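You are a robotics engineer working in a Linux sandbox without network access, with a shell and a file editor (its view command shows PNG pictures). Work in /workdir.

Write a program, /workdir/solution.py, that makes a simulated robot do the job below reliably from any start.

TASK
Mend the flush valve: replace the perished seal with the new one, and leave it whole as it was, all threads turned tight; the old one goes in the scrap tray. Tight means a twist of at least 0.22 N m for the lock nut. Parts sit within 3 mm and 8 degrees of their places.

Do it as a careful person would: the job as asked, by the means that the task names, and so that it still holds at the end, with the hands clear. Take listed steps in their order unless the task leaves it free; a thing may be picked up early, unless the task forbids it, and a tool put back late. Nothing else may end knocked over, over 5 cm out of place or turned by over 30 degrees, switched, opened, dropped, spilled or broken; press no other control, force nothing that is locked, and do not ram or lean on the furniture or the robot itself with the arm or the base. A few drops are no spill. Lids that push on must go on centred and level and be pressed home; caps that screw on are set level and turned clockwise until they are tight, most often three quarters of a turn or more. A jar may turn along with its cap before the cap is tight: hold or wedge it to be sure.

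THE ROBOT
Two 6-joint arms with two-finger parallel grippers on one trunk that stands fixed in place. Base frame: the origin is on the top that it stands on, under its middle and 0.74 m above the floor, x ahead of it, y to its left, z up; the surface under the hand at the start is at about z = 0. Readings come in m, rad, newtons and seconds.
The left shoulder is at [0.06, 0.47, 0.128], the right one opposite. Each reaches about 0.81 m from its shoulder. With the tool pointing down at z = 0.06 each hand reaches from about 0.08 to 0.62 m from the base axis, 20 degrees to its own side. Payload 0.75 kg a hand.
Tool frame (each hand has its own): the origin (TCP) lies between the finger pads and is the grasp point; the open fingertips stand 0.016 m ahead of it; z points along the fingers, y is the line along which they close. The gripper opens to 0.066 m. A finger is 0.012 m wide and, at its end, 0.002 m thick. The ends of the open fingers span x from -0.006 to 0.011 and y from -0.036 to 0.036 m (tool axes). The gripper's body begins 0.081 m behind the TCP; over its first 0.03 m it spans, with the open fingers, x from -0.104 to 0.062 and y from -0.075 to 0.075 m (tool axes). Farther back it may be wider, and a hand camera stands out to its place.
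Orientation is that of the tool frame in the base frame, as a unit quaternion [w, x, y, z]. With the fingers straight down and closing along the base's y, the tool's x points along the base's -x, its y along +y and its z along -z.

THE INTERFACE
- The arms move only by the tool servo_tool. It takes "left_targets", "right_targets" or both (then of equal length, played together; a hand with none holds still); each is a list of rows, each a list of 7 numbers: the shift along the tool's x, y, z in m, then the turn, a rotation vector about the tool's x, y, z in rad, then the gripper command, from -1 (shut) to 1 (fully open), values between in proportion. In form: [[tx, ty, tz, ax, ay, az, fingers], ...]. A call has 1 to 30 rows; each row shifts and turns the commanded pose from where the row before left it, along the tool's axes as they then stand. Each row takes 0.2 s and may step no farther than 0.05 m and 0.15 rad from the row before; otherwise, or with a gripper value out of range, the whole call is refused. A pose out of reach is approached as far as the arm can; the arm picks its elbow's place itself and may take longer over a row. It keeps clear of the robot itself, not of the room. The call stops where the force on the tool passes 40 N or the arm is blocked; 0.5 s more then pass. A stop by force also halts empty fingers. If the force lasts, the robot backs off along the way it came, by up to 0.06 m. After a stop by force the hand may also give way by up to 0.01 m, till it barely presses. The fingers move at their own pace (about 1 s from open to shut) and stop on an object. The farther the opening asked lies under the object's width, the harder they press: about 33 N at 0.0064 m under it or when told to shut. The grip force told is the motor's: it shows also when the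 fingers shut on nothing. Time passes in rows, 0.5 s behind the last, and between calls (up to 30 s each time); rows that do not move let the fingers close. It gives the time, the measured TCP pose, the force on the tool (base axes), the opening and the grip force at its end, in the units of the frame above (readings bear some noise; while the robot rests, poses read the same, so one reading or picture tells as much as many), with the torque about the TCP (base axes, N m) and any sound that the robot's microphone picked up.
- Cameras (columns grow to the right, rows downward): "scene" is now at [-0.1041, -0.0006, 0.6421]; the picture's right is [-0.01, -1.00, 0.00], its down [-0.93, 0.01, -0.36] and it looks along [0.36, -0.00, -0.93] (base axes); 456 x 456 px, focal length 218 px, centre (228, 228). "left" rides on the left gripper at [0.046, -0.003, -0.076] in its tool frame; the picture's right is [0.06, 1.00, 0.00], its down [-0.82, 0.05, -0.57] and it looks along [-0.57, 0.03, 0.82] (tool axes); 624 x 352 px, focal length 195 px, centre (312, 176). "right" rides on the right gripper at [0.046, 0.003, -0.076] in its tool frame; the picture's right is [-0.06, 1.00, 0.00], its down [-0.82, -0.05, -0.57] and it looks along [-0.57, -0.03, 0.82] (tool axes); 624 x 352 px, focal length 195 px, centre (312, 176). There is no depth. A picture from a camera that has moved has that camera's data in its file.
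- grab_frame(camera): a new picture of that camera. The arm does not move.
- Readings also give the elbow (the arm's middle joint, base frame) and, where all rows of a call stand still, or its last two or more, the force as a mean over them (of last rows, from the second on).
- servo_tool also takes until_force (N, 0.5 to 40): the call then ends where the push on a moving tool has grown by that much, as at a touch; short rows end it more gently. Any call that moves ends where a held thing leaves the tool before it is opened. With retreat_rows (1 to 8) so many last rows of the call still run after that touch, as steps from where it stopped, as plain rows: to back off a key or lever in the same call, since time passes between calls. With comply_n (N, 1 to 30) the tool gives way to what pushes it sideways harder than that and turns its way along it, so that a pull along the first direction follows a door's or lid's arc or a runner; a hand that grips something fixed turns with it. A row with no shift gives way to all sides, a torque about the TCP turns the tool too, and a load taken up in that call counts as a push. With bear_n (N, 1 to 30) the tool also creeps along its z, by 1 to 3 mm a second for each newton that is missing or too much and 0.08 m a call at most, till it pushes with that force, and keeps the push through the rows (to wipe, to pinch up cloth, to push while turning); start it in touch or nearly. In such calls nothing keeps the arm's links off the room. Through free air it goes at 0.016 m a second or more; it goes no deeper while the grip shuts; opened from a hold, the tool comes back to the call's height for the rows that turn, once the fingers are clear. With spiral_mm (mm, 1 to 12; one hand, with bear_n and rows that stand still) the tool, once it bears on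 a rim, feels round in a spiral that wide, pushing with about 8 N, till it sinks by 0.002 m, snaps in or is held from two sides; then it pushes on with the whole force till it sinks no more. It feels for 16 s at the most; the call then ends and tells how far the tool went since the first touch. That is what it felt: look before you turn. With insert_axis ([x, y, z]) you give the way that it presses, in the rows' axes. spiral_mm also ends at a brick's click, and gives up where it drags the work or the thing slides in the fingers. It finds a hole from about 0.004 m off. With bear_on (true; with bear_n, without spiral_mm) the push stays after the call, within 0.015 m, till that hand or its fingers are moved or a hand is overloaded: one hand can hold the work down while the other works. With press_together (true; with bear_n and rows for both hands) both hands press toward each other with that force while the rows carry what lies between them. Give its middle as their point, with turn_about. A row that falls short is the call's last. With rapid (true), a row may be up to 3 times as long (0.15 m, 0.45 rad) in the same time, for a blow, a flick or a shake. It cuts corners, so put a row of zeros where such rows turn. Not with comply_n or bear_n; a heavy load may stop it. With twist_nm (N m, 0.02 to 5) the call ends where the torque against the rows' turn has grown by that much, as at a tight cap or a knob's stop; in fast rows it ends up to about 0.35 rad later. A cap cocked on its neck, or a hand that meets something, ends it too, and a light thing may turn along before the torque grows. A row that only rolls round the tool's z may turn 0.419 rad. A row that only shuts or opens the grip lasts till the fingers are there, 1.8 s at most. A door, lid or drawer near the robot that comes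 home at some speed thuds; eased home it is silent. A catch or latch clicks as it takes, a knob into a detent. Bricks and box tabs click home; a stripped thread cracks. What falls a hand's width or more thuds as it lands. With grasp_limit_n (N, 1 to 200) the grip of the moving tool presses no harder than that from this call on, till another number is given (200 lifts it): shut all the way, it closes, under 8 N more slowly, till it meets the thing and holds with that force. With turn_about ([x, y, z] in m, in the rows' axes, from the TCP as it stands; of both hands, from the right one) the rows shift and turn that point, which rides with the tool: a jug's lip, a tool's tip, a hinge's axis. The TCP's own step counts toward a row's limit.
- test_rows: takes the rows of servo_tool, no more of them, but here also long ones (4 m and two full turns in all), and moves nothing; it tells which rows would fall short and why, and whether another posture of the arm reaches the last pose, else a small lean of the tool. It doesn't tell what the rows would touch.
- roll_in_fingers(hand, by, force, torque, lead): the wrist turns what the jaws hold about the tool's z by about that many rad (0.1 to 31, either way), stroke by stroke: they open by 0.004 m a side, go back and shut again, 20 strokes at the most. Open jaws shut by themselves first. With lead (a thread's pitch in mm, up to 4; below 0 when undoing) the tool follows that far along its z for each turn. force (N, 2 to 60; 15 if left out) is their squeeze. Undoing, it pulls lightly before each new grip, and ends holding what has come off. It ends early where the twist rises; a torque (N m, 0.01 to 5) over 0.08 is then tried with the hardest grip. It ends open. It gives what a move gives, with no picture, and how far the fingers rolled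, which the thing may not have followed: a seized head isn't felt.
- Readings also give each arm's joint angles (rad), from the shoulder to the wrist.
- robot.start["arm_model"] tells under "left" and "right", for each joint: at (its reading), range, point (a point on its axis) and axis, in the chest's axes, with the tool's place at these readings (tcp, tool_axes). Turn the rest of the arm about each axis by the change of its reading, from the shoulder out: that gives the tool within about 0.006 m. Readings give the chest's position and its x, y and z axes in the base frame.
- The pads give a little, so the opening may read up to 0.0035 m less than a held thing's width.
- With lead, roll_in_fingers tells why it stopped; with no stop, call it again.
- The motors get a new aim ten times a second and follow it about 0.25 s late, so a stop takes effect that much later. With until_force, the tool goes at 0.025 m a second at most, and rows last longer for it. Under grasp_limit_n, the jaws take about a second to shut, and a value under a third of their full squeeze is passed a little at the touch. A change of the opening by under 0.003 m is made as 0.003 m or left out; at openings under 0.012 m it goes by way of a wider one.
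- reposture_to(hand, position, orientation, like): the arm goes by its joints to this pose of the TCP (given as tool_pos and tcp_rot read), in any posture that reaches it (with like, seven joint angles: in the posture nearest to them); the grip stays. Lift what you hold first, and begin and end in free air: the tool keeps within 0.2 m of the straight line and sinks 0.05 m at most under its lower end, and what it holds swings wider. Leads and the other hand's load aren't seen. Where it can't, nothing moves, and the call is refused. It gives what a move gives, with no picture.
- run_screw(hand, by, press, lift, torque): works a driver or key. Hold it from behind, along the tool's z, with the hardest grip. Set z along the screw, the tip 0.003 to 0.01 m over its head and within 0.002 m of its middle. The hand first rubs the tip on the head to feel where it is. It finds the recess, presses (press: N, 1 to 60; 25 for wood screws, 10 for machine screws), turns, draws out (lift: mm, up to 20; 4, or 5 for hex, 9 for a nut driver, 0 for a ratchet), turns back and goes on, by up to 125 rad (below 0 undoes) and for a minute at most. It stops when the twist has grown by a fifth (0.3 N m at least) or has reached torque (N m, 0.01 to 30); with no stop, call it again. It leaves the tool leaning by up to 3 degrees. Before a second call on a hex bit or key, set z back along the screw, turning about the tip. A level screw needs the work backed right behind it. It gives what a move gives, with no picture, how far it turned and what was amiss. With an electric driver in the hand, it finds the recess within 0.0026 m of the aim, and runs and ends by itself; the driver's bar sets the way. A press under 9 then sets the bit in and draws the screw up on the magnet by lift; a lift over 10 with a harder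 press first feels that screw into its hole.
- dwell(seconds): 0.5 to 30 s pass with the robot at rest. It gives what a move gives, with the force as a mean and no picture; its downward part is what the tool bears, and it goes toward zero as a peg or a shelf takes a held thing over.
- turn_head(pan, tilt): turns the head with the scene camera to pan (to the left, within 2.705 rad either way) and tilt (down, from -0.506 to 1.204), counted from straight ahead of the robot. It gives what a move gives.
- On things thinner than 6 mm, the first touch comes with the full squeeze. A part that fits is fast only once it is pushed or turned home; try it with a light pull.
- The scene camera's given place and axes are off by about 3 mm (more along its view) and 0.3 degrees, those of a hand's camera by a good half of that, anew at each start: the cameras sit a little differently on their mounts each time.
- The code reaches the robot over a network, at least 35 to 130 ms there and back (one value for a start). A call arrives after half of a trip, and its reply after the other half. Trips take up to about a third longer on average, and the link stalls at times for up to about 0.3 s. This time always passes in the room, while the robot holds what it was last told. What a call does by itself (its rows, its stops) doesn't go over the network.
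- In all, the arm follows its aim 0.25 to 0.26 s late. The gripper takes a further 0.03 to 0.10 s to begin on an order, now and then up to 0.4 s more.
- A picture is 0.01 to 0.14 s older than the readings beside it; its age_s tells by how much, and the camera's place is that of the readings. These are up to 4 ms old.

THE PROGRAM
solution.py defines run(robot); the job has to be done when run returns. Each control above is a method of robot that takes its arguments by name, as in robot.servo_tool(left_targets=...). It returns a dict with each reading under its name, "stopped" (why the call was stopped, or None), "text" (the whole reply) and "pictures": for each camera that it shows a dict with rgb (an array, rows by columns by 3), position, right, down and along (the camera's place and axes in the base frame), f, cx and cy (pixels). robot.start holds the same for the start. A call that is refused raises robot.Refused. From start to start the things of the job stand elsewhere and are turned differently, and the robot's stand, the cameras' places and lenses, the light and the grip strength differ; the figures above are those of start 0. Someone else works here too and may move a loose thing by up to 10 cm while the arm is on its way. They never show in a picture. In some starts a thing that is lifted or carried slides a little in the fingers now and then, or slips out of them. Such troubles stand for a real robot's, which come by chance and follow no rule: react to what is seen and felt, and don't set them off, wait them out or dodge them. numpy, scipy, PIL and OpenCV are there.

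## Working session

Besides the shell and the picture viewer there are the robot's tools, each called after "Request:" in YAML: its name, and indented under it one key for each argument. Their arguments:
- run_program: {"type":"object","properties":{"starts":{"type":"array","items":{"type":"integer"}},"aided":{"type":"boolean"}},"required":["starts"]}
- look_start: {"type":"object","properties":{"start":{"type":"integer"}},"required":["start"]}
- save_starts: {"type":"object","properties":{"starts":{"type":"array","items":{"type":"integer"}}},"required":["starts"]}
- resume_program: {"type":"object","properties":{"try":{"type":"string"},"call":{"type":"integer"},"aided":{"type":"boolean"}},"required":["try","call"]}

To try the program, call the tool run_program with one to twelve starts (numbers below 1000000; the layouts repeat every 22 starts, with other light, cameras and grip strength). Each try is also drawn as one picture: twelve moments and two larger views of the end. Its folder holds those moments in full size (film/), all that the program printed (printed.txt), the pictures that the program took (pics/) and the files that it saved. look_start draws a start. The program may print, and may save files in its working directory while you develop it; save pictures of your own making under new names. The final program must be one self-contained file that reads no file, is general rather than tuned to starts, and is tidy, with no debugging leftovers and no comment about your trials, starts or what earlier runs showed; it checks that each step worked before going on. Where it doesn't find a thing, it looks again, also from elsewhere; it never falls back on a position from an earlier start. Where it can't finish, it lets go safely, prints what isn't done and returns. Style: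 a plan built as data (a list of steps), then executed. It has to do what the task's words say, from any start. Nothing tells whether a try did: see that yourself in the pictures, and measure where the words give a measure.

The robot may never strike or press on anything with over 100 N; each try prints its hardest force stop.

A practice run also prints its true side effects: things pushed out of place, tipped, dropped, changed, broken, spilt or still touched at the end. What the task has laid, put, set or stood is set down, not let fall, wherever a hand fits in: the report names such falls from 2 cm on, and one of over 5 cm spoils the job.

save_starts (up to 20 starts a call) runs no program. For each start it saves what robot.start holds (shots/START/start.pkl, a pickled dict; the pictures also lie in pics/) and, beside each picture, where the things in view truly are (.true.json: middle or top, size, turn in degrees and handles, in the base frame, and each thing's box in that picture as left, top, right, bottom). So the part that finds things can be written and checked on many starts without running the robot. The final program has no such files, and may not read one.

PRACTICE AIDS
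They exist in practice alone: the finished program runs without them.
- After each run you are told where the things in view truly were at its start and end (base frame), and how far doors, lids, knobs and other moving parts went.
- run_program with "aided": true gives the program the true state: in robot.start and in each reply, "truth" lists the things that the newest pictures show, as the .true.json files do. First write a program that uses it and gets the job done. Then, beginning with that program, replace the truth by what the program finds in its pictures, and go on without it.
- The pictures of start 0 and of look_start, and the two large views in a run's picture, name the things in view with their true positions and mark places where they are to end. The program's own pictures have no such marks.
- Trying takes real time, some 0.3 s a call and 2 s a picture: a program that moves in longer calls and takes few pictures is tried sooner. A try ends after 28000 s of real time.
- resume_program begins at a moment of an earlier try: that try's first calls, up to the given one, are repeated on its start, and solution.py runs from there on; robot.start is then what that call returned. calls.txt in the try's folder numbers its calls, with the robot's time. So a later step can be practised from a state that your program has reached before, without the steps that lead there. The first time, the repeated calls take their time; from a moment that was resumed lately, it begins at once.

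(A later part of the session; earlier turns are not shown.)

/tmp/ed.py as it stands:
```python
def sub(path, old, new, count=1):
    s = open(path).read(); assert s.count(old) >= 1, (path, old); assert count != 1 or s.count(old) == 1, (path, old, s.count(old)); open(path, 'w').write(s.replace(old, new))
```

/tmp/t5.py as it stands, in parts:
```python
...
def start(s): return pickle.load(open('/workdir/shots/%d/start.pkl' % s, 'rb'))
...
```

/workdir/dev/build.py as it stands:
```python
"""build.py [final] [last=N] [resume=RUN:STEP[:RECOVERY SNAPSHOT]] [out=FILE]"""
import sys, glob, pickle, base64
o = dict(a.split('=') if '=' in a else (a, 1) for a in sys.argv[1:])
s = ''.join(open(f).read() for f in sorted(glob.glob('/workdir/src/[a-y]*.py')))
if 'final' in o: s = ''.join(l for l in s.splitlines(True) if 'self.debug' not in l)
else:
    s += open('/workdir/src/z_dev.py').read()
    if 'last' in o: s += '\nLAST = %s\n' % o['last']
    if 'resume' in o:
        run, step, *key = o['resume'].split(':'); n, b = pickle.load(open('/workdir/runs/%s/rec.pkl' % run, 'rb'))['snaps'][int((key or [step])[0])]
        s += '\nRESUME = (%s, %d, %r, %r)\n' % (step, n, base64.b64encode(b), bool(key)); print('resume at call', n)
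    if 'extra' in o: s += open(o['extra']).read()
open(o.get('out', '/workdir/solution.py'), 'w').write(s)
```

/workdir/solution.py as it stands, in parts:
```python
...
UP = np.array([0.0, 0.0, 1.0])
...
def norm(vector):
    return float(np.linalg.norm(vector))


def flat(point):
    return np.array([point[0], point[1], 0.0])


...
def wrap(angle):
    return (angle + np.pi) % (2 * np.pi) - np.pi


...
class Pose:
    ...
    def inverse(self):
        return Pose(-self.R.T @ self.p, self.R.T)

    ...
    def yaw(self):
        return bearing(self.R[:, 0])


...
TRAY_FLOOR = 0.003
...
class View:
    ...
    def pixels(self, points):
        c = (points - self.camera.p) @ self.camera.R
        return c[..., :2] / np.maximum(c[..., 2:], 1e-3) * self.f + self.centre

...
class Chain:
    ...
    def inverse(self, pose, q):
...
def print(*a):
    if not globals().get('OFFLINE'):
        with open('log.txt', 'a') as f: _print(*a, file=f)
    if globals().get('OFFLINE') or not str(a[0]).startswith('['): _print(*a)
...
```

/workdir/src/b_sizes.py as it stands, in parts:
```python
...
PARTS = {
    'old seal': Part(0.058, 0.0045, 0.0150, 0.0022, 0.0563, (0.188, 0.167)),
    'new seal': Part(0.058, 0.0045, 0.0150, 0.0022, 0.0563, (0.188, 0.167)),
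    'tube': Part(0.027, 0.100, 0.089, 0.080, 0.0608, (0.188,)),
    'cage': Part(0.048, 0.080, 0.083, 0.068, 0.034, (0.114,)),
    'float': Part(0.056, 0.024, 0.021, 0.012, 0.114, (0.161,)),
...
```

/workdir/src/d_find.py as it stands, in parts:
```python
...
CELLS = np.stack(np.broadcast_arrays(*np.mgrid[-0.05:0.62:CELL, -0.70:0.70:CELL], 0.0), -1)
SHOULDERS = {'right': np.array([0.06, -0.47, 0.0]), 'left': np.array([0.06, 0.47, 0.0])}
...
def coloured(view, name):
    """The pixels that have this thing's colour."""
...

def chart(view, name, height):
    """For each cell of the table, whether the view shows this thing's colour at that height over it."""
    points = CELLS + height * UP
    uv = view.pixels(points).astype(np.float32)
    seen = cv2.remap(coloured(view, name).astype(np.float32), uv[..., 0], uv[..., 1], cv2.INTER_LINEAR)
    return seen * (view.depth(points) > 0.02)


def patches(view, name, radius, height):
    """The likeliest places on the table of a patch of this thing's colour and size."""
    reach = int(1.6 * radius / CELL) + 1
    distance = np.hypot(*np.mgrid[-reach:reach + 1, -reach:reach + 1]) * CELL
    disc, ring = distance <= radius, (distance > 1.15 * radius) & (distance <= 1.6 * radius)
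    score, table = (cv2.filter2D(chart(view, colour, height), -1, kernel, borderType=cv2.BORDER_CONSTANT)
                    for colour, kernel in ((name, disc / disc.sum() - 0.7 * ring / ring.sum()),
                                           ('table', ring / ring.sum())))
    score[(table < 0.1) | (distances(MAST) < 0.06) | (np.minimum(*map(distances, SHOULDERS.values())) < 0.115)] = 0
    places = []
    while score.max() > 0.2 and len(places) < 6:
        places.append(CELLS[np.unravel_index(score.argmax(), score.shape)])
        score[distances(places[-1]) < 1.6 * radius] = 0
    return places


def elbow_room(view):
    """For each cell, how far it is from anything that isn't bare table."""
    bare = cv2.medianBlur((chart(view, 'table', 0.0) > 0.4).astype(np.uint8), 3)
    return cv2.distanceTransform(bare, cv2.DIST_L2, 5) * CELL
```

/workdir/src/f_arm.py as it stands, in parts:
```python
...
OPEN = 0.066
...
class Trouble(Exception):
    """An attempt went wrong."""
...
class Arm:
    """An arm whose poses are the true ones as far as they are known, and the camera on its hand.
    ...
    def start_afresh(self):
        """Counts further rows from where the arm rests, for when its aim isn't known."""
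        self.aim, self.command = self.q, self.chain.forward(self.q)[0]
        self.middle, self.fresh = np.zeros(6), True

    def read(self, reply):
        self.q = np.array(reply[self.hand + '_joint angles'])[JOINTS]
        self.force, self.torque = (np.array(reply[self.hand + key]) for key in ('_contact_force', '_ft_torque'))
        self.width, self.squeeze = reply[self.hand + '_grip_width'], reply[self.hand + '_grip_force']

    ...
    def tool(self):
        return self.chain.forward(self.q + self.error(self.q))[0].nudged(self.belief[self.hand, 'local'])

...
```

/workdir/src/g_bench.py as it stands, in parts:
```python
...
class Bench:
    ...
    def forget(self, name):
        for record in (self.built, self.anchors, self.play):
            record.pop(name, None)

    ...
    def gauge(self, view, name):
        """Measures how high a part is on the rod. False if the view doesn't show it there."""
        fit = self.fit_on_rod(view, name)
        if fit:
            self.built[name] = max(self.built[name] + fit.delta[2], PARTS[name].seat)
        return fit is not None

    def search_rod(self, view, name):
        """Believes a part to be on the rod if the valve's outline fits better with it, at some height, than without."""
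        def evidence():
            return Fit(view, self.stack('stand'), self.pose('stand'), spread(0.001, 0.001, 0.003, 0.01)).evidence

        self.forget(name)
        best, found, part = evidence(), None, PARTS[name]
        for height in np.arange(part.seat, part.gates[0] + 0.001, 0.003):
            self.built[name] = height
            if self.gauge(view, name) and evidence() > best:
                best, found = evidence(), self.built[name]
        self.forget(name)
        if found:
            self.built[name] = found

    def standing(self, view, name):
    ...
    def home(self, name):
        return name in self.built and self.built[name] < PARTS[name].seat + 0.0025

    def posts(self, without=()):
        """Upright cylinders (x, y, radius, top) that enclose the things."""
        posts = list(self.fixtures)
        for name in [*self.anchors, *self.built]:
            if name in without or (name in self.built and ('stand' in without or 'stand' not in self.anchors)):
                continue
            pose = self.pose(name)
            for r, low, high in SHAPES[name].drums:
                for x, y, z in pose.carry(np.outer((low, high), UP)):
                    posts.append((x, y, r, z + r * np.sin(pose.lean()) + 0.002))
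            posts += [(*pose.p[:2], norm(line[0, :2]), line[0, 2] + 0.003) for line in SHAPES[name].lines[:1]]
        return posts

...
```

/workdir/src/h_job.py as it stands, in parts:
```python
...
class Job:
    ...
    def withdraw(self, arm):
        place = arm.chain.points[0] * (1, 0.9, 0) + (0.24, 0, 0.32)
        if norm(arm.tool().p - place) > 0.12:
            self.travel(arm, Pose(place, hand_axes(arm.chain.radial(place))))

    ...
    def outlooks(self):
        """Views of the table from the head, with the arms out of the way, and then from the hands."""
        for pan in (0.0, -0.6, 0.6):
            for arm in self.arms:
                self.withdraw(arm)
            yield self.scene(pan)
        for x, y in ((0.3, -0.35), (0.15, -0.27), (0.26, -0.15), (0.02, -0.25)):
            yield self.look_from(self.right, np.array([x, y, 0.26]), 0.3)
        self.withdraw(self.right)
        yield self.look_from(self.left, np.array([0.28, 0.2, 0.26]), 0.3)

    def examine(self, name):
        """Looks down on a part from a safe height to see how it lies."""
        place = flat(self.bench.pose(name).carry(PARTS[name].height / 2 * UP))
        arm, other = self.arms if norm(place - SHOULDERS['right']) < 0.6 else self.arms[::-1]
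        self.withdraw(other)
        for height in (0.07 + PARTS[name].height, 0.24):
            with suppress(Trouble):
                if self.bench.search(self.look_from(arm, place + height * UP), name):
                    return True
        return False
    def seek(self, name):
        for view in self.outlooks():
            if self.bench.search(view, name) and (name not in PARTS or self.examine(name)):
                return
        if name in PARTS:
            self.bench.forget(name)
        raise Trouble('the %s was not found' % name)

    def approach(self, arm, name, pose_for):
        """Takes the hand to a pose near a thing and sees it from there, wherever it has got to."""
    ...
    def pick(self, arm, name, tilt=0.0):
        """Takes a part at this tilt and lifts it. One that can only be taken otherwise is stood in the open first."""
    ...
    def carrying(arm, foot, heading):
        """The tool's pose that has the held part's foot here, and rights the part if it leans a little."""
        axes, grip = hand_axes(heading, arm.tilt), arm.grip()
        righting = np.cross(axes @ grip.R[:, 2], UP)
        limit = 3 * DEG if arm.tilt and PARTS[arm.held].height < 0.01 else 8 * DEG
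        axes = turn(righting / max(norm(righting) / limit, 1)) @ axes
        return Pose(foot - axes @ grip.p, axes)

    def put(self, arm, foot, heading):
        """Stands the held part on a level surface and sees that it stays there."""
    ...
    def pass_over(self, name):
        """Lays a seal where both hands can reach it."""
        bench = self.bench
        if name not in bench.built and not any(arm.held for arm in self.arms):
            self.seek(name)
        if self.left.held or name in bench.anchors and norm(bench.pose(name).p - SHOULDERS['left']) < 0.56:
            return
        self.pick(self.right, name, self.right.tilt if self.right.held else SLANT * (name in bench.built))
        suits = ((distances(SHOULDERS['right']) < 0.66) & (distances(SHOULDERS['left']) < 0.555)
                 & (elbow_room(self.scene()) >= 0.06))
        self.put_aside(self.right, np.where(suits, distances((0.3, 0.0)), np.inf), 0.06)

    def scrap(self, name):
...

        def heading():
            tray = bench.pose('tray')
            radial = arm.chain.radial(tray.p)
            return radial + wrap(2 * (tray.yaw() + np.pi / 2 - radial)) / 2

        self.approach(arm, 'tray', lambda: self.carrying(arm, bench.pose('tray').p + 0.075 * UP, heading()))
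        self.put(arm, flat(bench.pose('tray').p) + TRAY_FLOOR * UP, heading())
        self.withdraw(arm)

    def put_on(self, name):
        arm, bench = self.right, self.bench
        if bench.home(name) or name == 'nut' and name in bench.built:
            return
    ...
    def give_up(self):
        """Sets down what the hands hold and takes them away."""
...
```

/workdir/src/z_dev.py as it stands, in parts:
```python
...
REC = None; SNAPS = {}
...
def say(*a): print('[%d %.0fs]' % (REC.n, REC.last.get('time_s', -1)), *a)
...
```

View /tmp/show.png

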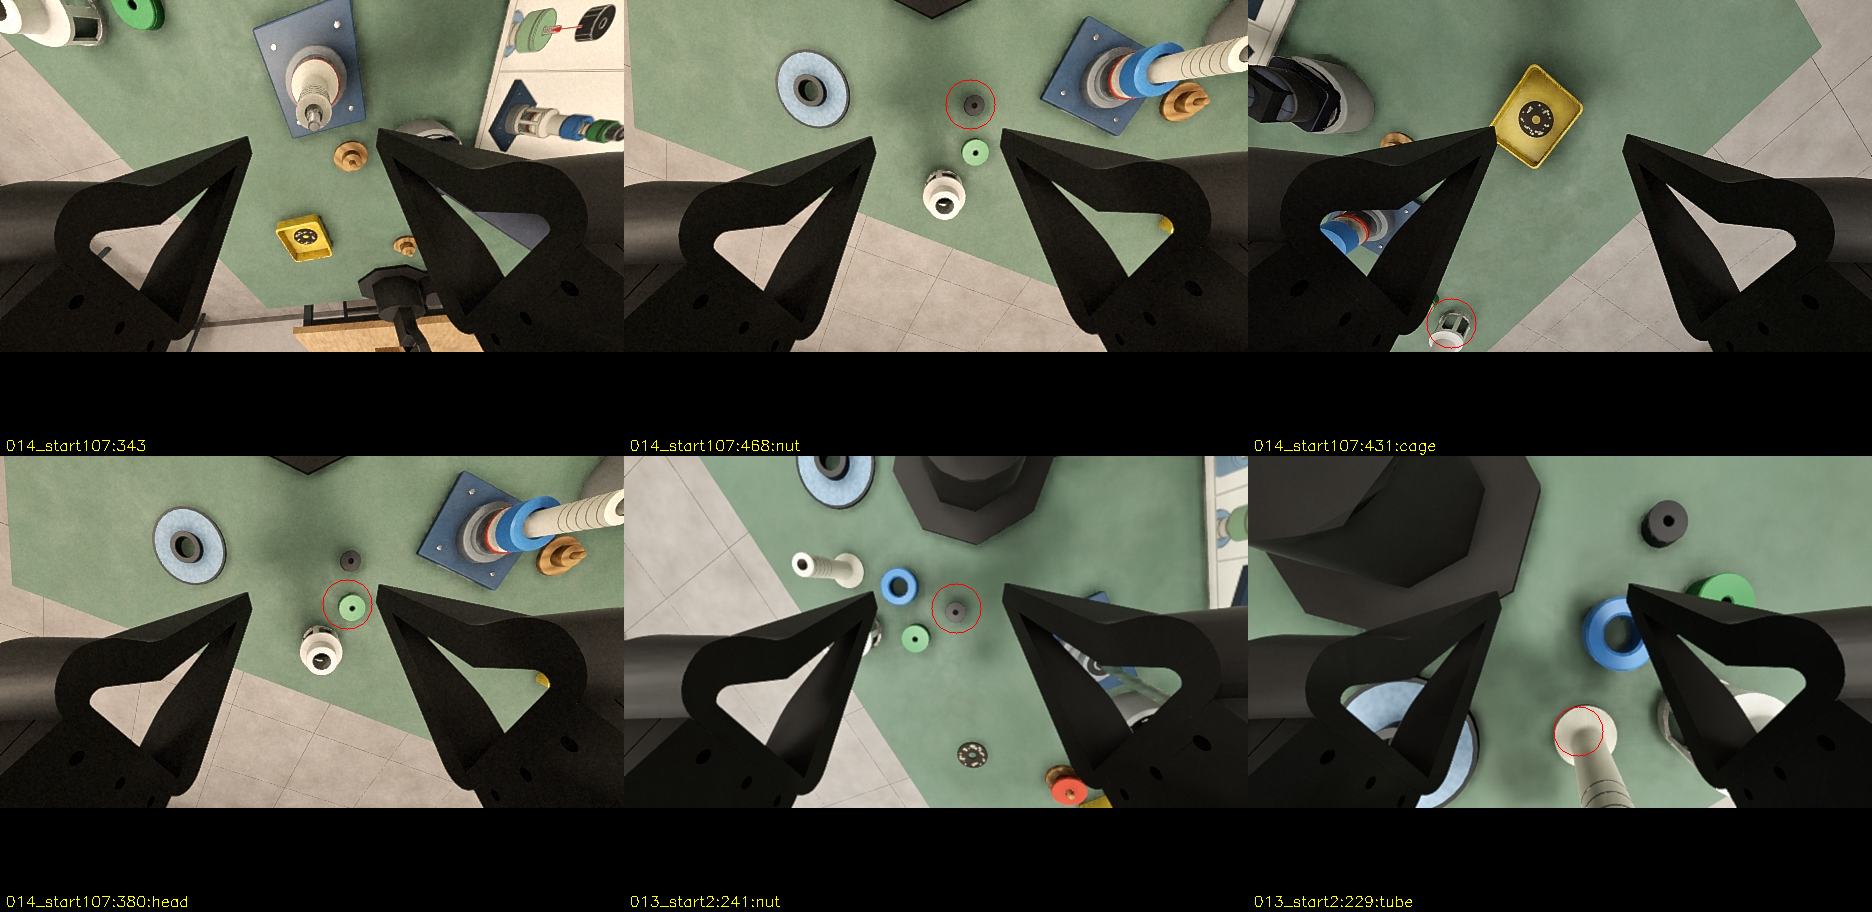

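```bash
cd /workdir; cat /tmp/ed.py; cat > /tmp/e9.py <<'EOF'
exec(open('/tmp/ed.py').read())
sub('src/g_bench.py', '''        best, found, part = evidence(), None, PARTS[name]
        for height in np.arange(part.seat, part.gates[0] + 0.001, 0.003):
            self.built[name] = height
            if self.gauge(view, name) and evidence() > best:
                best, found = evidence(), self.built[name]
        self.forget(name)
        if found:
            self.built[name] = found
''', '''        without, finds, part = evidence(), [], PARTS[name]
        for height in np.arange(part.seat, part.gates[0] + 0.001, 0.003):
            self.built[name] = height
            if self.gauge(view, name) and evidence() > without:
                finds.append((evidence() + 15 * self.home(name), self.built[name]))
        self.forget(name)
        if finds:
            self.built[name] = max(finds)[1]
''')
EOF
python3 /tmp/e9.py; export OMP_NUM_THREADS=1 OPENBLAS_NUM_THREADS=1; python3 dev/trod.py '01[34]_*' > /tmp/trod.txt 2>&1 &
cat > /tmp/drop.py <<'EOF'


# dev only: lets chosen parts fall on their way, to practise the recovery
_send = Arm.send
DROPS = None
def send(arm, rows, **options):
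    global DROPS, RNG
    if DROPS is None:
        RNG = np.random.default_rng(int(abs(REC.start['pictures']['scene']['rgb'][::9, ::9].astype(int).sum())))
        DROPS = list(WANTED) if not callable(WANTED) else WANTED(RNG)
        say('DROPS', DROPS)
    step = max(k for k in SNAPS if k < 100)
    caller = [sys._getframe(k).f_code.co_name for k in range(1, 7)]
    if arm.held and 'travel' in caller and len(rows) > 6 and (step, arm.held) in DROPS:
        DROPS.remove((step, arm.held))
        k = int(RNG.integers(2, min(len(rows), 28) - 2))
        name = arm.held
        rows = [list(r) for r in rows[:k + 2]]
        for r in rows[k:]: r[6] = OPEN
        arm.opening = OPEN
        _send(arm, rows); arm.held = None
        say('DROPPED', name, 'from', arm.tool().p * 1e3)
        arm.start_afresh()
        raise Trouble('the %s was dropped for practice' % name)
    return _send(arm, rows, **options)
Arm.send = send
EOF
wait; cat /tmp/trod.txt
```

```text
def sub(path, old, new, count=1):
    s = open(path).read(); assert s.count(old) >= 1, (path, old); assert count != 1 or s.count(old) == 1, (path, old, s.count(old)); open(path, 'w').write(s.replace(old, new))
014_start109 5 nut stand not seen without it
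[(('cage', False, 'ok'), 23), (('cage', True, 'ok'), 23), (('float', False, 'ok'), 23), (('float', True, 'ok'), 24), (('head', False, 'ok'), 24), (('head', True, 'ok'), 24), (('nut', False, 'ok'), 24), (('nut', True, 'no stand'), 1), (('nut', True, 'ok'), 23), (('old seal', True, 'ok'), 23), (('tube', False, 'ok'), 23), (('tube', True, 'ok'), 23)]
```

```bash
cd /workdir; cat > /tmp/e10.py <<'EOF'
exec(open('/tmp/ed.py').read())
sub('src/d_find.py', '''def chart(view, name, height):
    """For each cell of the table, whether the view shows this thing's colour at that height over it."""
    points = CELLS + height * UP
    uv = view.pixels(points).astype(np.float32)
    seen = cv2.remap(coloured(view, name).astype(np.float32), uv[..., 0], uv[..., 1], cv2.INTER_LINEAR)
''', '''def chart(view, names, height):
    """For each cell of the table, whether the view shows the colour of one of these things at that height over it."""
    points = CELLS + height * UP
    uv = view.pixels(points).astype(np.float32)
    mask = np.any([coloured(view, name) for name in names], axis=0)
    seen = cv2.remap(mask.astype(np.float32), uv[..., 0], uv[..., 1], cv2.INTER_LINEAR)
''')
sub('src/d_find.py', '''    score, table = (cv2.filter2D(chart(view, colour, height), -1, kernel, borderType=cv2.BORDER_CONSTANT)
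                    for colour, kernel in ((name, disc / disc.sum() - 0.7 * ring / ring.sum()),
                                           ('table', ring / ring.sum())))
''', '''    grounds = ['table', 'tray'] if name in PARTS else ['table']
    score, table = (cv2.filter2D(chart(view, names, height), -1, kernel, borderType=cv2.BORDER_CONSTANT)
                    for names, kernel in (([name], disc / disc.sum() - 0.7 * ring / ring.sum()),
                                          (grounds, ring / ring.sum())))
''')
sub('src/d_find.py', "chart(view, 'table', 0.0)", "chart(view, ['table'], 0.0)")
sub('src/g_bench.py', '''    def posts(self, without=()):''', '''    def in_tray(self, name):
        if name not in self.anchors:
            return False
        pose = self.pose('tray').inverse() @ self.pose(name)
        return (abs(pose.p) < (0.045, 0.03, 0.01)).all()

    def posts(self, without=()):''')
sub('src/h_job.py', '''        if name not in bench.built and not any(arm.held for arm in self.arms):
            self.seek(name)
        if self.left.held or name in bench.anchors and norm(bench.pose(name).p - SHOULDERS['left']) < 0.56:
            return
''', '''        if name not in (*bench.built, *bench.anchors, self.right.held, self.left.held):
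            self.seek(name)
        if self.left.held or name in bench.anchors and norm(bench.pose(name).p - SHOULDERS['left']) < 0.56:
            return
''')
sub('src/h_job.py', '''        self.withdraw(self.right)
        self.pick(arm, name)

        def heading():
            tray = bench.pose('tray')
            radial = arm.chain.radial(tray.p)
            return radial + wrap(2 * (tray.yaw() + np.pi / 2 - radial)) / 2

        self.approach(arm, 'tray', lambda: self.carrying(arm, bench.pose('tray').p + 0.075 * UP, heading()))
        self.put(arm, flat(bench.pose('tray').p) + TRAY_FLOOR * UP, heading())
        self.withdraw(arm)
''', '''
        def heading():
            tray = bench.pose('tray')
            radial = arm.chain.radial(tray.p)
            return radial + wrap(2 * (tray.yaw() + np.pi / 2 - radial)) / 2

        if not bench.in_tray(name):
            self.pick(arm, name)
            self.approach(arm, 'tray', lambda: self.carrying(arm, bench.pose('tray').p + 0.075 * UP, heading()))
            self.put(arm, flat(bench.pose('tray').p) + TRAY_FLOOR * UP, heading())
        self.withdraw(arm)
''')
EOF
python3 /tmp/e10.py
cat > /tmp/drop1.py <<'EOF'
WANTED = [(3, 'nut'), (4, 'head'), (5, 'float'), (6, 'cage'), (7, 'tube'), (8, 'old seal')]
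EOF
cat /tmp/drop.py >> /tmp/drop1.py
cat >> /tmp/drop1.py <<'EOF'
ATTEMPTS = 4
_co2 = carry_out
def carry_out(job, step):
    if not _co2(job, step):
        print('FAILED', step.aim); job.give_up()
    return True
EOF
cp solution.py /tmp/solution_014.py; python3 dev/build.py last=9 extra=/tmp/drop1.py; sed -i 's/^subprocess.run(\[.python3., .\/workdir\/dev\/build.py., .out=. + out\])/subprocess.run(["python3", "\/workdir\/dev\/build.py", "out=" + out] + ["%s=%s" % (k, opts[k]) for k in ("extra", "last") if k in opts])/' dev/mock.py; export OMP_NUM_THREADS=1 OPENBLAS_NUM_THREADS=1; python3 dev/mock.py 3 last=9 extra=/tmp/drop1.py 2>&1 | grep -v '^\[' | tail -20
```

```text
MOCK: nut fell 200 mm
While trying to unscrew the nut and take it off: the nut was dropped for practice.
While trying to unscrew the nut and take it off: the right hand cannot get at the nut.
While trying to unscrew the nut and take it off: the right hand cannot get at the nut.
While trying to unscrew the nut and take it off: the right hand cannot get at the nut.
FAILED unscrew the nut and take it off
MOCK: head fell 133 mm
While trying to take off the head: the head was dropped for practice.
MOCK: float fell 108 mm
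While trying to take off the float: the float was dropped for practice.
MOCK: cage fell 52 mm
While trying to take off the cage: the cage was dropped for practice.
MOCK: tube fell 73 mm
While trying to take off the tube: the tube was dropped for practice.
MOCK: old seal fell 56 mm
While trying to put the old seal in the scrap tray: the old seal was dropped for practice.
The valve has its new seal and its nut is tight; the old seal is in the scrap tray.
RESULT 3 hard 6 t 367 mast 38@3 table 73@8 things -8@3 cage yaw -44 old seal [-0.8  0.8  3. ] new seal [ 94. 216. -32.] tube [ 295.5 -200.3  -60.8] cage [ 198.5 -232.   -34. ] float [ 230.8 -136.2 -114. ] head [ 142.7 -143.8 -153. ] nut [  32.2  -30.3 -173. ]
```

Request:
run_program:
  starts: [0,3,5,8,12,16]
  aided: true

```text
start 0: the program ran to its end; ended at 503 s after 363 calls; force stops 0; side effects: none; picture: runs/015_start0/film.png
truly, at the start (base frame, m): new seal middle [0.182, -0.066, 0.026], turned 61.0 degrees; valve cage middle [0.035, -0.15, 0.074], turned 90.0 degrees; half-flush float middle [0.035, -0.15, 0.126], turned 90.0 degrees; valve head middle [0.035, -0.15, 0.163], turned 90.0 degrees; lock nut middle [0.035, -0.15, 0.18], turned 90.0 degrees; scrap tray top [0.173, 0.067, 0.003], turned 74.0 degrees; seal peg middle [0.182, -0.066, 0.018], turned 61.0 degrees; flush valve stand middle [0.035, -0.15, 0.094], turned 90.0 degrees; filter mat middle [0.23, -0.57, 0.008], turned 93.0 degrees
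truly, at the end (base frame, m): 
While trying to unscrew the nut and take it off: the nut was dropped for practice.
While trying to unscrew the nut and take it off: the right hand cannot get at the nut.
While trying to unscrew the nut and take it off: the right hand cannot get at the nut.
While trying to unscrew the nut and take it off: the right hand cannot get at the nut.
FAILED unscrew the nut and take it off
While trying to take off the head: the head was dropped for practice.
While trying to take off the float: the float was dropped for practice.
While trying to take off the cage: the cage was dropped for practice.
While trying to take off the cage: the cage is not where it was.
While trying to take off the cage: the cage is not where it was.
While trying to take off the cage: the cage is not where it was.
FAILED take off the cage
While trying to take off the tube: the tube was dropped for practice.
While trying to take off the tube: the fingers missed the tube.
While trying to take off the tube: the fingers missed the tube.
While trying to take off the tube: the fingers missed the tube.
FAILED take off the tube
While trying to put the old seal in the scrap tray: the old seal was dropped for practice.
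The valve has its new seal and its nut is tight; the old seal is in the scrap tray.

start 3: the program ran to its end; ended at 446 s after 327 calls; force stops 0; side effects: none; picture: runs/015_start3/film.png
truly, at the start (base frame, m): new seal middle [0.179, 0.066, 0.026], turned 53.0 degrees; valve cage middle [0.085, -0.15, 0.074], turned 90.0 degrees; half-flush float middle [0.085, -0.15, 0.126], turned 90.0 degrees; valve head middle [0.085, -0.15, 0.163], turned 90.0 degrees; lock nut middle [0.085, -0.15, 0.18], turned 90.0 degrees; scrap tray top [0.103, 0.221, 0.003], turned 81.0 degrees; filter mat middle [0.28, -0.57, 0.008], turned 93.0 degrees
truly, at the end (base frame, m): 
While trying to unscrew the nut and take it off: the nut was dropped for practice.
While trying to take off the head: the head was dropped for practice.
While trying to take off the float: the float was dropped for practice.
While trying to take off the cage: the cage was dropped for practice.
While trying to take off the tube: the tube was dropped for practice.
While trying to take off the tube: the right hand cannot get at the tube.
While trying to take off the tube: the right hand cannot get at the tube.
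While trying to take off the tube: the right hand cannot get at the tube.
FAILED take off the tube
While trying to put the old seal in the scrap tray: the old seal was dropped for practice.
The valve has its new seal and its nut is tight; the old seal is in the scrap tray.

start 5: the program ran to its end; ended at 453 s after 317 calls; force stops 0; side effects: wr cage is still touched; picture: runs/015_start5/film.png
truly, at the start (base frame, m): new seal middle [0.119, 0.038, 0.026], turned 121.0 degrees; valve cage middle [0.035, -0.15, 0.074], turned 90.0 degrees; half-flush float middle [0.035, -0.15, 0.126], turned 90.0 degrees; valve head middle [0.035, -0.15, 0.163], turned 90.0 degrees; lock nut middle [0.035, -0.15, 0.18], turned 90.0 degrees; scrap tray top [0.096, 0.227, 0.003], turned 81.0 degrees; filter mat middle [0.23, -0.57, 0.008], turned 93.0 degrees; scrap tray middle [0.096, 0.227, 0.014], turned 81.0 degrees
truly, at the end (base frame, m): new seal middle [0.119, 0.038, 0.026], turned 121.0 degrees; lift tube middle [0.067, -0.331, 0.02], turned -98.0 degrees; valve cage middle [0.166, -0.361, 0.036], turned -115.0 degrees; half-flush float middle [0.298, -0.279, 0.012], turned 40.0 degrees; valve head middle [0.242, -0.282, 0.01], turned 101.0 degrees; lock nut middle [0.082, -0.181, 0.022], turned -135.0 degrees; perished seal middle [0.097, 0.228, 0.005], turned 136.0 degrees; scrap tray top [0.096, 0.227, 0.003], turned 81.0 degrees; filter mat middle [0.23, -0.57, 0.008], turned 93.0 degrees; scrap tray middle [0.096, 0.227, 0.014], turned 81.0 degrees
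While trying to unscrew the nut and take it off: the nut was dropped for practice.
While trying to unscrew the nut and take it off: the right hand cannot get at the nut.
While trying to unscrew the nut and take it off: the right hand cannot get at the nut.
While trying to unscrew the nut and take it off: the right hand cannot get at the nut.
FAILED unscrew the nut and take it off
While trying to take off the head: the head was dropped for practice.
While trying to take off the float: the float was dropped for practice.
While trying to take off the cage: the cage was dropped for practice.
While trying to take off the cage: the cage is not where it was.
While trying to take off the cage: the cage is not where it was.
While trying to take off the cage: the cage is not where it was.
FAILED take off the cage
While trying to take off the tube: the tube was dropped for practice.
While trying to take off the tube: the right hand cannot get at the tube.
While trying to take off the tube: the right hand cannot get at the tube.
While trying to take off the tube: the right hand cannot get at the tube.
FAILED take off the tube
While trying to put the old seal in the scrap tray: the old seal was dropped for practice.
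The valve has its new seal and its nut is tight; the old seal is in the scrap tray.

start 8: the program ran to its end; ended at 486 s after 333 calls; force stops 0; side effects: wr valve nut on the floor; picture: runs/015_start8/film.png
truly, at the start (base frame, m): new seal middle [0.165, -0.026, 0.026], turned 111.0 degrees; valve cage middle [0.035, -0.15, 0.074], turned 90.0 degrees; half-flush float middle [0.035, -0.15, 0.126], turned 90.0 degrees; valve head middle [0.035, -0.15, 0.163], turned 90.0 degrees; lock nut middle [0.035, -0.15, 0.18], turned 90.0 degrees; scrap tray top [0.074, 0.212, 0.003], turned 82.0 degrees; filter mat middle [0.23, -0.57, 0.008], turned 93.0 degrees; flush valve stand middle [0.035, -0.15, 0.094], turned 90.0 degrees
truly, at the end (base frame, m): new seal middle [0.165, -0.026, 0.026], turned 111.0 degrees; lift tube middle [0.363, -0.227, 0.05], turned 125.0 degrees; valve cage middle [0.021, -0.305, 0.04], turned -71.0 degrees; half-flush float middle [0.223, -0.322, 0.012], turned -126.0 degrees; valve head middle [0.174, -0.365, 0.023], turned -89.0 degrees; perished seal middle [0.298, 0.053, 0.002], turned 19.0 degrees; scrap tray top [0.074, 0.212, 0.003], turned 82.0 degrees; seal peg middle [0.165, -0.026, 0.018], turned 111.0 degrees; scrap tray middle [0.074, 0.212, 0.014], turned 82.0 degrees; flush valve stand middle [0.035, -0.15, 0.094], turned 90.0 degrees; spare peg middle [-0.08, 0.27, 0.018], turned 90.0 degrees
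While trying to unscrew the nut and take it off: the nut was dropped for practice.
While trying to unscrew the nut and take it off: the right hand cannot get at the nut.
While trying to unscrew the nut and take it off: the right hand cannot get at the nut.
While trying to unscrew the nut and take it off: the right hand cannot get at the nut.
FAILED unscrew the nut and take it off
While trying to take off the head: the head was dropped for practice.
While trying to take off the head: the head is not where it was.
While trying to take off the head: the head is not where it was.
While trying to take off the head: the head is not where it was.
FAILED take off the head
While trying to take off the float: the float was dropped for practice.
While trying to take off the cage: the cage was dropped for practice.
While trying to take off the cage: the right hand cannot get at the cage.
While trying to take off the cage: the right hand cannot get at the cage.
While trying to take off the cage: the right hand cannot get at the cage.
FAILED take off the cage
While trying to take off the tube: the tube was dropped for practice.
While trying to take off the tube: the tube slipped out of the fingers.
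While trying to put the old seal in the scrap tray: the old seal was dropped for practice.
While trying to put the old seal in the scrap tray: a pose is out of reach.
While trying to put the old seal in the scrap tray: a pose is out of reach.
While trying to put the old seal in the scrap tray: a pose is out of reach.
FAILED put the old seal in the scrap tray
The valve has its new seal and its nut is tight; the old seal is in the scrap tray.

start 12: the program ran to its end; ended at 692 s after 395 calls; force stops 0; side effects: none; picture: runs/015_start12/film.png
truly, at the start (base frame, m): new seal middle [0.205, 0.111, 0.026], turned 126.0 degrees; valve cage middle [0.135, -0.1, 0.074], turned 90.0 degrees; half-flush float middle [0.135, -0.1, 0.126], turned 90.0 degrees; valve head middle [0.135, -0.1, 0.163], turned 90.0 degrees; lock nut middle [0.135, -0.1, 0.18], turned 90.0 degrees; scrap tray top [0.188, 0.266, 0.003], turned 100.0 degrees; seal peg middle [0.205, 0.111, 0.018], turned 126.0 degrees; flush valve stand middle [0.135, -0.1, 0.094], turned 90.0 degrees; scrap tray middle [0.188, 0.266, 0.014], turned 100.0 degrees; spare peg middle [0.02, 0.32, 0.018], turned 90.0 degrees
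truly, at the end (base frame, m): new seal middle [0.205, 0.111, 0.026], turned 126.0 degrees; lift tube middle [0.251, -0.176, 0.036], turned 66.0 degrees; valve cage middle [0.32, -0.222, 0.035], turned -23.0 degrees; half-flush float middle [0.379, -0.249, 0.012], turned 114.0 degrees; valve head middle [0.215, -0.285, 0.01], turned 34.0 degrees; lock nut middle [0.181, -0.166, 0.022], turned -149.0 degrees; perished seal middle [0.188, 0.26, 0.005], turned -122.0 degrees; scrap tray top [0.19, 0.259, 0.003], turned 100.0 degrees; filter mat middle [0.33, -0.52, 0.008], turned 93.0 degrees; scrap tray middle [0.19, 0.259, 0.014], turned 100.0 degrees; spare peg middle [0.02, 0.32, 0.018], turned 90.0 degrees; seal peg middle [0.205, 0.111, 0.018], turned 126.0 degrees
While trying to unscrew the nut and take it off: the nut was dropped for practice.
While trying to unscrew the nut and take it off: the right hand cannot get at the nut.
While trying to unscrew the nut and take it off: the right hand cannot get at the nut.
While trying to unscrew the nut and take it off: the right hand cannot get at the nut.
FAILED unscrew the nut and take it off
While trying to take off the head: the head was dropped for practice.
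While trying to take off the float: the float was dropped for practice.
While trying to take off the cage: the cage was dropped for practice.
While trying to take off the cage: the cage was not found.
While trying to take off the cage: the right hand cannot get at the cage.
While trying to take off the cage: the right hand cannot get at the cage.
FAILED take off the cage
While trying to take off the tube: the tube was dropped for practice.
While trying to take off the tube: the right hand cannot get at the tube.
While trying to take off the tube: the right hand cannot get at the tube.
While trying to take off the tube: the right hand cannot get at the tube.
FAILED take off the tube
While trying to put the old seal in the scrap tray: the old seal was dropped for practice.
The valve has its new seal and its nut is tight; the old seal is in the scrap tray.

start 16: the program ran to its end; ended at 778 s after 454 calls; force stops 3, the hardest at 58 N; side effects: wr float on the floor; wr yoke on the floor; wr seal old was dropped, not set down; picture: runs/015_start16/film.png
truly, at the start (base frame, m): new seal middle [0.171, -0.062, 0.026], turned 89.0 degrees; valve cage middle [0.035, -0.15, 0.074], turned 90.0 degrees; half-flush float middle [0.035, -0.15, 0.126], turned 90.0 degrees; valve head middle [0.035, -0.15, 0.163], turned 90.0 degrees; lock nut middle [0.035, -0.15, 0.18], turned 90.0 degrees; scrap tray top [0.095, 0.199, 0.003], turned 94.0 degrees; filter mat middle [0.23, -0.57, 0.008], turned 93.0 degrees
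truly, at the end (base frame, m): new seal middle [0.171, -0.062, 0.026], turned 89.0 degrees; lift tube middle [0.209, -0.281, 0.05], turned 124.0 degrees; valve cage middle [0.015, -0.294, 0.036], turned 73.0 degrees; half-flush float middle [0.921, -1.635, -0.712], turned -128.0 degrees; lock nut middle [0.074, -0.195, 0.022], turned -58.0 degrees; perished seal middle [0.103, -0.118, 0.014], turned 165.0 degrees; scrap tray top [0.095, 0.199, 0.003], turned 94.0 degrees; filter mat middle [0.23, -0.57, 0.008], turned 93.0 degrees; scrap tray middle [0.095, 0.199, 0.014], turned 94.0 degrees
While trying to unscrew the nut and take it off: the nut was dropped for practice.
While trying to unscrew the nut and take it off: the right hand cannot get at the nut.
While trying to unscrew the nut and take it off: the right hand cannot get at the nut.
While trying to unscrew the nut and take it off: the right hand cannot get at the nut.
FAILED unscrew the nut and take it off
While trying to take off the head: the head was dropped for practice.
While trying to take off the head: the head was not found.
While trying to take off the head: the head was not found.
While trying to take off the head: the head was not found.
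FAILED take off the head
While trying to take off the float: the float was dropped for practice.
While trying to take off the float: the right hand met something on its way.
While trying to take off the float: the fingers met something beside the float.
While trying to take off the float: the fingers met something beside the float.
FAILED take off the float
While trying to take off the cage: the cage was dropped for practice.
While trying to take off the cage: the cage is not where it was.
While trying to take off the cage: the cage is not where it was.
While trying to take off the cage: the cage is not where it was.
FAILED take off the cage
While trying to take off the tube: the tube was dropped for practice.
While trying to put the old seal in the scrap tray: the old seal was dropped for practice.
While trying to put the old seal in the scrap tray: the left hand cannot get at the old seal.
While trying to put the old seal in the scrap tray: the left hand cannot get at the old seal.
While trying to put the old seal in the scrap tray: the left hand cannot get at the old seal.
FAILED put the old seal in the scrap tray
The valve has its new seal and its nut is tight; the old seal is in the scrap tray.
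```

```bash
cd /workdir; grep -h "slipped out" runs/01[0-4]*/log.txt runs/01[0-4]*/printed.txt | sort | uniq -c; for s in 0 3 5 8 12 16; do echo "== $s"; grep -E "DROPPED|search |search_rod|While|STOPPED|take " runs/015_start$s/log.txt | grep -v "take nut tilt 0" | cut -c1-125 | awk '!seen[substr($0, index($0,"]")+1)]++' | head -48; done > /tmp/o.txt; head -95 /tmp/o.txt
```

```text
      2 Not done: take_off tube - the tube slipped out of the fingers
      2 Not done: unscrew nut - the nut slipped out of the fingers
      2 While trying to put on the cage: the cage slipped out of the fingers.
      2 While trying to take off the cage: the cage slipped out of the fingers.
      2 While trying to take off the float: the float slipped out of the fingers.
      2 [143 192s] TROUBLE the tube slipped out of the fingers
      2 [17 18s] TROUBLE the nut slipped out of the fingers
== 0
[3 -1s]   search stand True [  36.2 -150.9    0. ] y-0 t0.0 
[5 -1s]   search new seal True [181.4 -65.2  24.3] y0 t0.0 T(182 -66 24 y61 t0)
[7 -1s]   search tray True [169.5  68.6   0. ] y74 t0.0 
[7 -1s] STEP 3 unscrew the nut and take it off real 40 offsets [ 0.  0. 10.  0.  0.  0.]
[78 113s] DROPPED nut from [  96.3 -196.   180.4]
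While trying to unscrew the nut and take it off: the nut was dropped for practice.
[82 -1s]   search_rod nut None T(87 -192 15 y-158 t0)
[85 -1s]   search nut True [ 105.2 -658.3   16.1] y1 t62.9 T(87 -192 15 y-158 t0)
[87 -1s]   search nut False  
[89 -1s]   search nut True [ 215.7 -575.6   18.5] y-164 t99.5 
[94 -1s]   search nut True [ 113.6 -618.2    8.8] y-54 t77.3 
[98 -1s]   search nut True [ 214.8 -568.9   19.7] y105 t102.4 
While trying to unscrew the nut and take it off: the right hand cannot get at the nut.
FAILED unscrew the nut and take it off
[103 166s] STEP 4 take off the head real 731 offsets [  0.5  -0.4  11.    6.1 -11.4  -0.7]
[111 176s]   take head tilt 0 w 0.0435 gf 32.5 F [1.3 2.2 0.2] T [-3.  6.  3.]
[116 181s] DROPPED head from [ 100.5 -200.4  177.3]
While trying to take off the head: the head was dropped for practice.
[120 -1s]   search_rod head None T(97 -297 0 y-76 t180)
[123 -1s]   search head True [ 101.2 -294.3   16.7] y-11 t86.1 T(97 -297 0 y-76 t180)
[125 -1s]   search head True [  98.5 -295.9    0. ] y-11 t0.0 T(97 -297 0 y-76 t180)
[133 201s]   take head tilt 0 w 0.045 gf 30.9 F [ 1.1 -0.1  0.2] T [7. 3. 3.]
[142 -1s] STEP 5 take off the float real 868 offsets [  2.6  -1.2  11.5   5.9 -12.5 -18.6]
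[153 223s]   take float tilt 0 w 0.0534 gf 32.9 F [ 0.8 -1.6 -0.8] T [10.  4. -2.]
[158 230s] DROPPED float from [ 195.  -227.5   71.4]
While trying to take off the float: the float was dropped for practice.
[163 -1s]   search_rod float None T(35 -150 114 y90 t0)
[166 -1s]   search float True [ 163.9 -219.2    0. ] y-0 t0.0 T(35 -150 114 y90 t0)
[168 -1s]   search float True [ 165.4 -218.8    0. ] y-0 t0.0 T(35 -150 114 y90 t0)
[175 254s]   take float tilt 0 w 0.0543 gf 26.6 F [ 1.2 -0.4  5.3] T [  2. -10. -11.]
[184 -1s] STEP 6 take off the cage real 1020 offsets [  1.7  -2.4   7.7   6.5 -13.4 -16.4]
[191 275s]   take cage tilt 0 w 0.0456 gf 32.6 F [1.9 0.9 5.5] T [-20.   0.  -5.]
[196 282s] DROPPED cage from [ 103.6 -210.6  253.7]
While trying to take off the cage: the cage was dropped for practice.
[200 -1s]   search_rod cage None T(222 -240 -25 y93 t109)
[203 -1s]   search cage True [ 210.2 -241.7    0. ] y2 t0.0 T(222 -240 -25 y93 t109)
[205 -1s]   search cage False  T(222 -240 -25 y93 t109)
[207 -1s]   search cage True [ 182.6 -233.6   42.4] y169 t106.0 T(222 -240 -25 y93 t109)
While trying to take off the cage: the cage is not where it was.
FAILED take off the cage
[233 337s] STEP 7 take off the tube real 1207 offsets [  2.7  -3.1   8.2   6.3 -13.  -13.1]
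[240 346s]   take tube tilt 0 w 0.0252 gf 28.0 F [-0.8  0.4  4.3] T [-3.  7. -6.]
[245 355s] DROPPED tube from [ 249.4 -342.7  149.9]
While trying to take off the tube: the tube was dropped for practice.
[249 -1s]   search_rod tube None T(213 -423 -20 y-157 t98)
[252 -1s]   search tube True [ 216.1 -386.9   16.9] y-6 t88.8 T(213 -423 -20 y-157 t98)
[254 -1s]   search tube True [ 213.1 -374.6   25.2] y0 t94.5 T(213 -423 -20 y-157 t98)
While trying to take off the tube: the fingers missed the tube.
== 3
[2 -1s]   search stand True [  87.  -152.6    0. ] y0 t0.0 
[4 -1s]   search new seal True [177.6  64.4  24.3] y0 t0.0 T(179 66 24 y53 t0)
[6 -1s]   search tray True [100.  220.2   0. ] y-99 t0.0 
[6 -1s] STEP 3 unscrew the nut and take it off real 35 offsets [ 0.  0. 10.  0.  0.  0.]
[80 112s] DROPPED nut from [ 134.6 -201.5  194.1]
While trying to unscrew the nut and take it off: the nut was dropped for practice.
[84 -1s]   search_rod nut None T(195 -273 0 y-159 t0)
[87 -1s]   search nut True [ 193.5 -272.7    0. ] y0 t0.0 T(195 -273 0 y-159 t0)
[89 -1s]   search nut True [ 194.7 -279.7    0. ] y-0 t0.0 T(195 -273 0 y-159 t0)
[106 -1s] STEP 4 take off the head real 663 offsets [ 10.   -0.9   9.2 -62.1  -2.2 -18.1]
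[113 150s]   take head tilt 0 w 0.0446 gf 28.1 F [0.6 2.9 5.5] T [-10. -10.  11.]
[118 158s] DROPPED head from [ 304.8 -288.6   55.7]
While trying to take off the head: the head was dropped for practice.
[123 -1s]   search_rod head None T(84 -150 210 y90 t1)
[126 -1s]   search head True [ 352.6 -320.1   14.7] y73 t97.6 T(84 -150 210 y90 t1)
[128 -1s]   search head False  T(84 -150 210 y90 t1)
[133 -1s]   search head True [ 352.5 -320.4   14.8] y73 t98.5 T(84 -150 210 y90 t1)
[140 -1s]   search head True [ 354.1 -320.6    0. ] y73 t0.0 T(84 -150 210 y90 t1)
[148 -1s]   search head True [ 344.  -330.9   21.1] y73 t94.3 T(84 -150 210 y90 t1)
[150 -1s]   search head True [ 353.  -327.3    0. ] y73 t0.0 T(84 -150 210 y90 t1)
[157 212s]   take head tilt 0 w 0.0449 gf 30.3 F [0.5 0.8 4.5] T [-13.   6.  -3.]
[166 -1s] STEP 5 take off the float real 880 offsets [  9.4  -1.8   9.1 -60.6  -3.3 -22.6]
[174 229s]   take float tilt 0 w 0.0547 gf 29.7 F [0.5 2.5 0.1] T [-5.  6.  1.]
[179 237s] DROPPED float from [ 258.1 -347.3   75.7]
While trying to take off the float: the float was dropped for practice.
[184 -1s]   search_rod float None T(85 -150 114 y90 t0)
[187 -1s]   search float True [ 261.7 -343.5    0. ] y-0 t0.0 T(85 -150 114 y90 t0)
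[189 -1s]   search float True [ 261.8 -350.3    0. ] y-0 t0.0 T(85 -150 114 y90 t0)
[196 262s]   take float tilt 0 w 0.0535 gf 32.5 F [ 1.9 -0.1  3.5] T [ 7. -5.  4.]
[205 -1s] STEP 6 take off the cage real 1012 offsets [ 10.1  -2.5  11.7 -61.6  -5.6 -28.5]
[213 279s]   take cage tilt 0 w 0.0458 gf 27.1 F [0.2 1.4 0.8] T [-14.  -3.  -4.]
[218 289s] DROPPED cage from [ 379.  -353.3  124.8]
While trying to take off the cage: the cage was dropped for practice.
[223 -1s]   search_rod cage None T(85 -150 34 y90 t0)
[226 -1s]   search cage True [ 385.1 -292.     0. ] y-0 t0.0 T(85 -150 34 y90 t0)
[228 -1s]   search cage True [ 384.5 -297.3    0. ] y-0 t0.0 T(85 -150 34 y90 t0)
[235 315s]   take cage tilt 0 w 0.0466 gf 28.5 F [0.2 0.1 3.9] T [18.  7. 11.]
[244 -1s] STEP 7 take off the tube real 1159 offsets [ 10.1  -2.   11.5 -61.7  -5.2 -33.7]
[251 331s]   take tube tilt 0 w 0.0252 gf 28.5 F [0.2 1.  6. ] T [-8. -7. -2.]
[256 338s] DROPPED tube from [ 164.5 -250.2  209.1]
While trying to take off the tube: the tube was dropped for practice.
[260 -1s]   search_rod tube None T(85 -150 61 y90 t0)
[263 -1s]   search tube True [ 137.1 -271.    28. ] y-3 t99.8 T(85 -150 61 y90 t0)
[265 -1s]   search tube True [449.4 481.8  31.6] y-154 t92.0 T(85 -150 61 y90 t0)
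While trying to take off the tube: the right hand cannot get at the tube.
```

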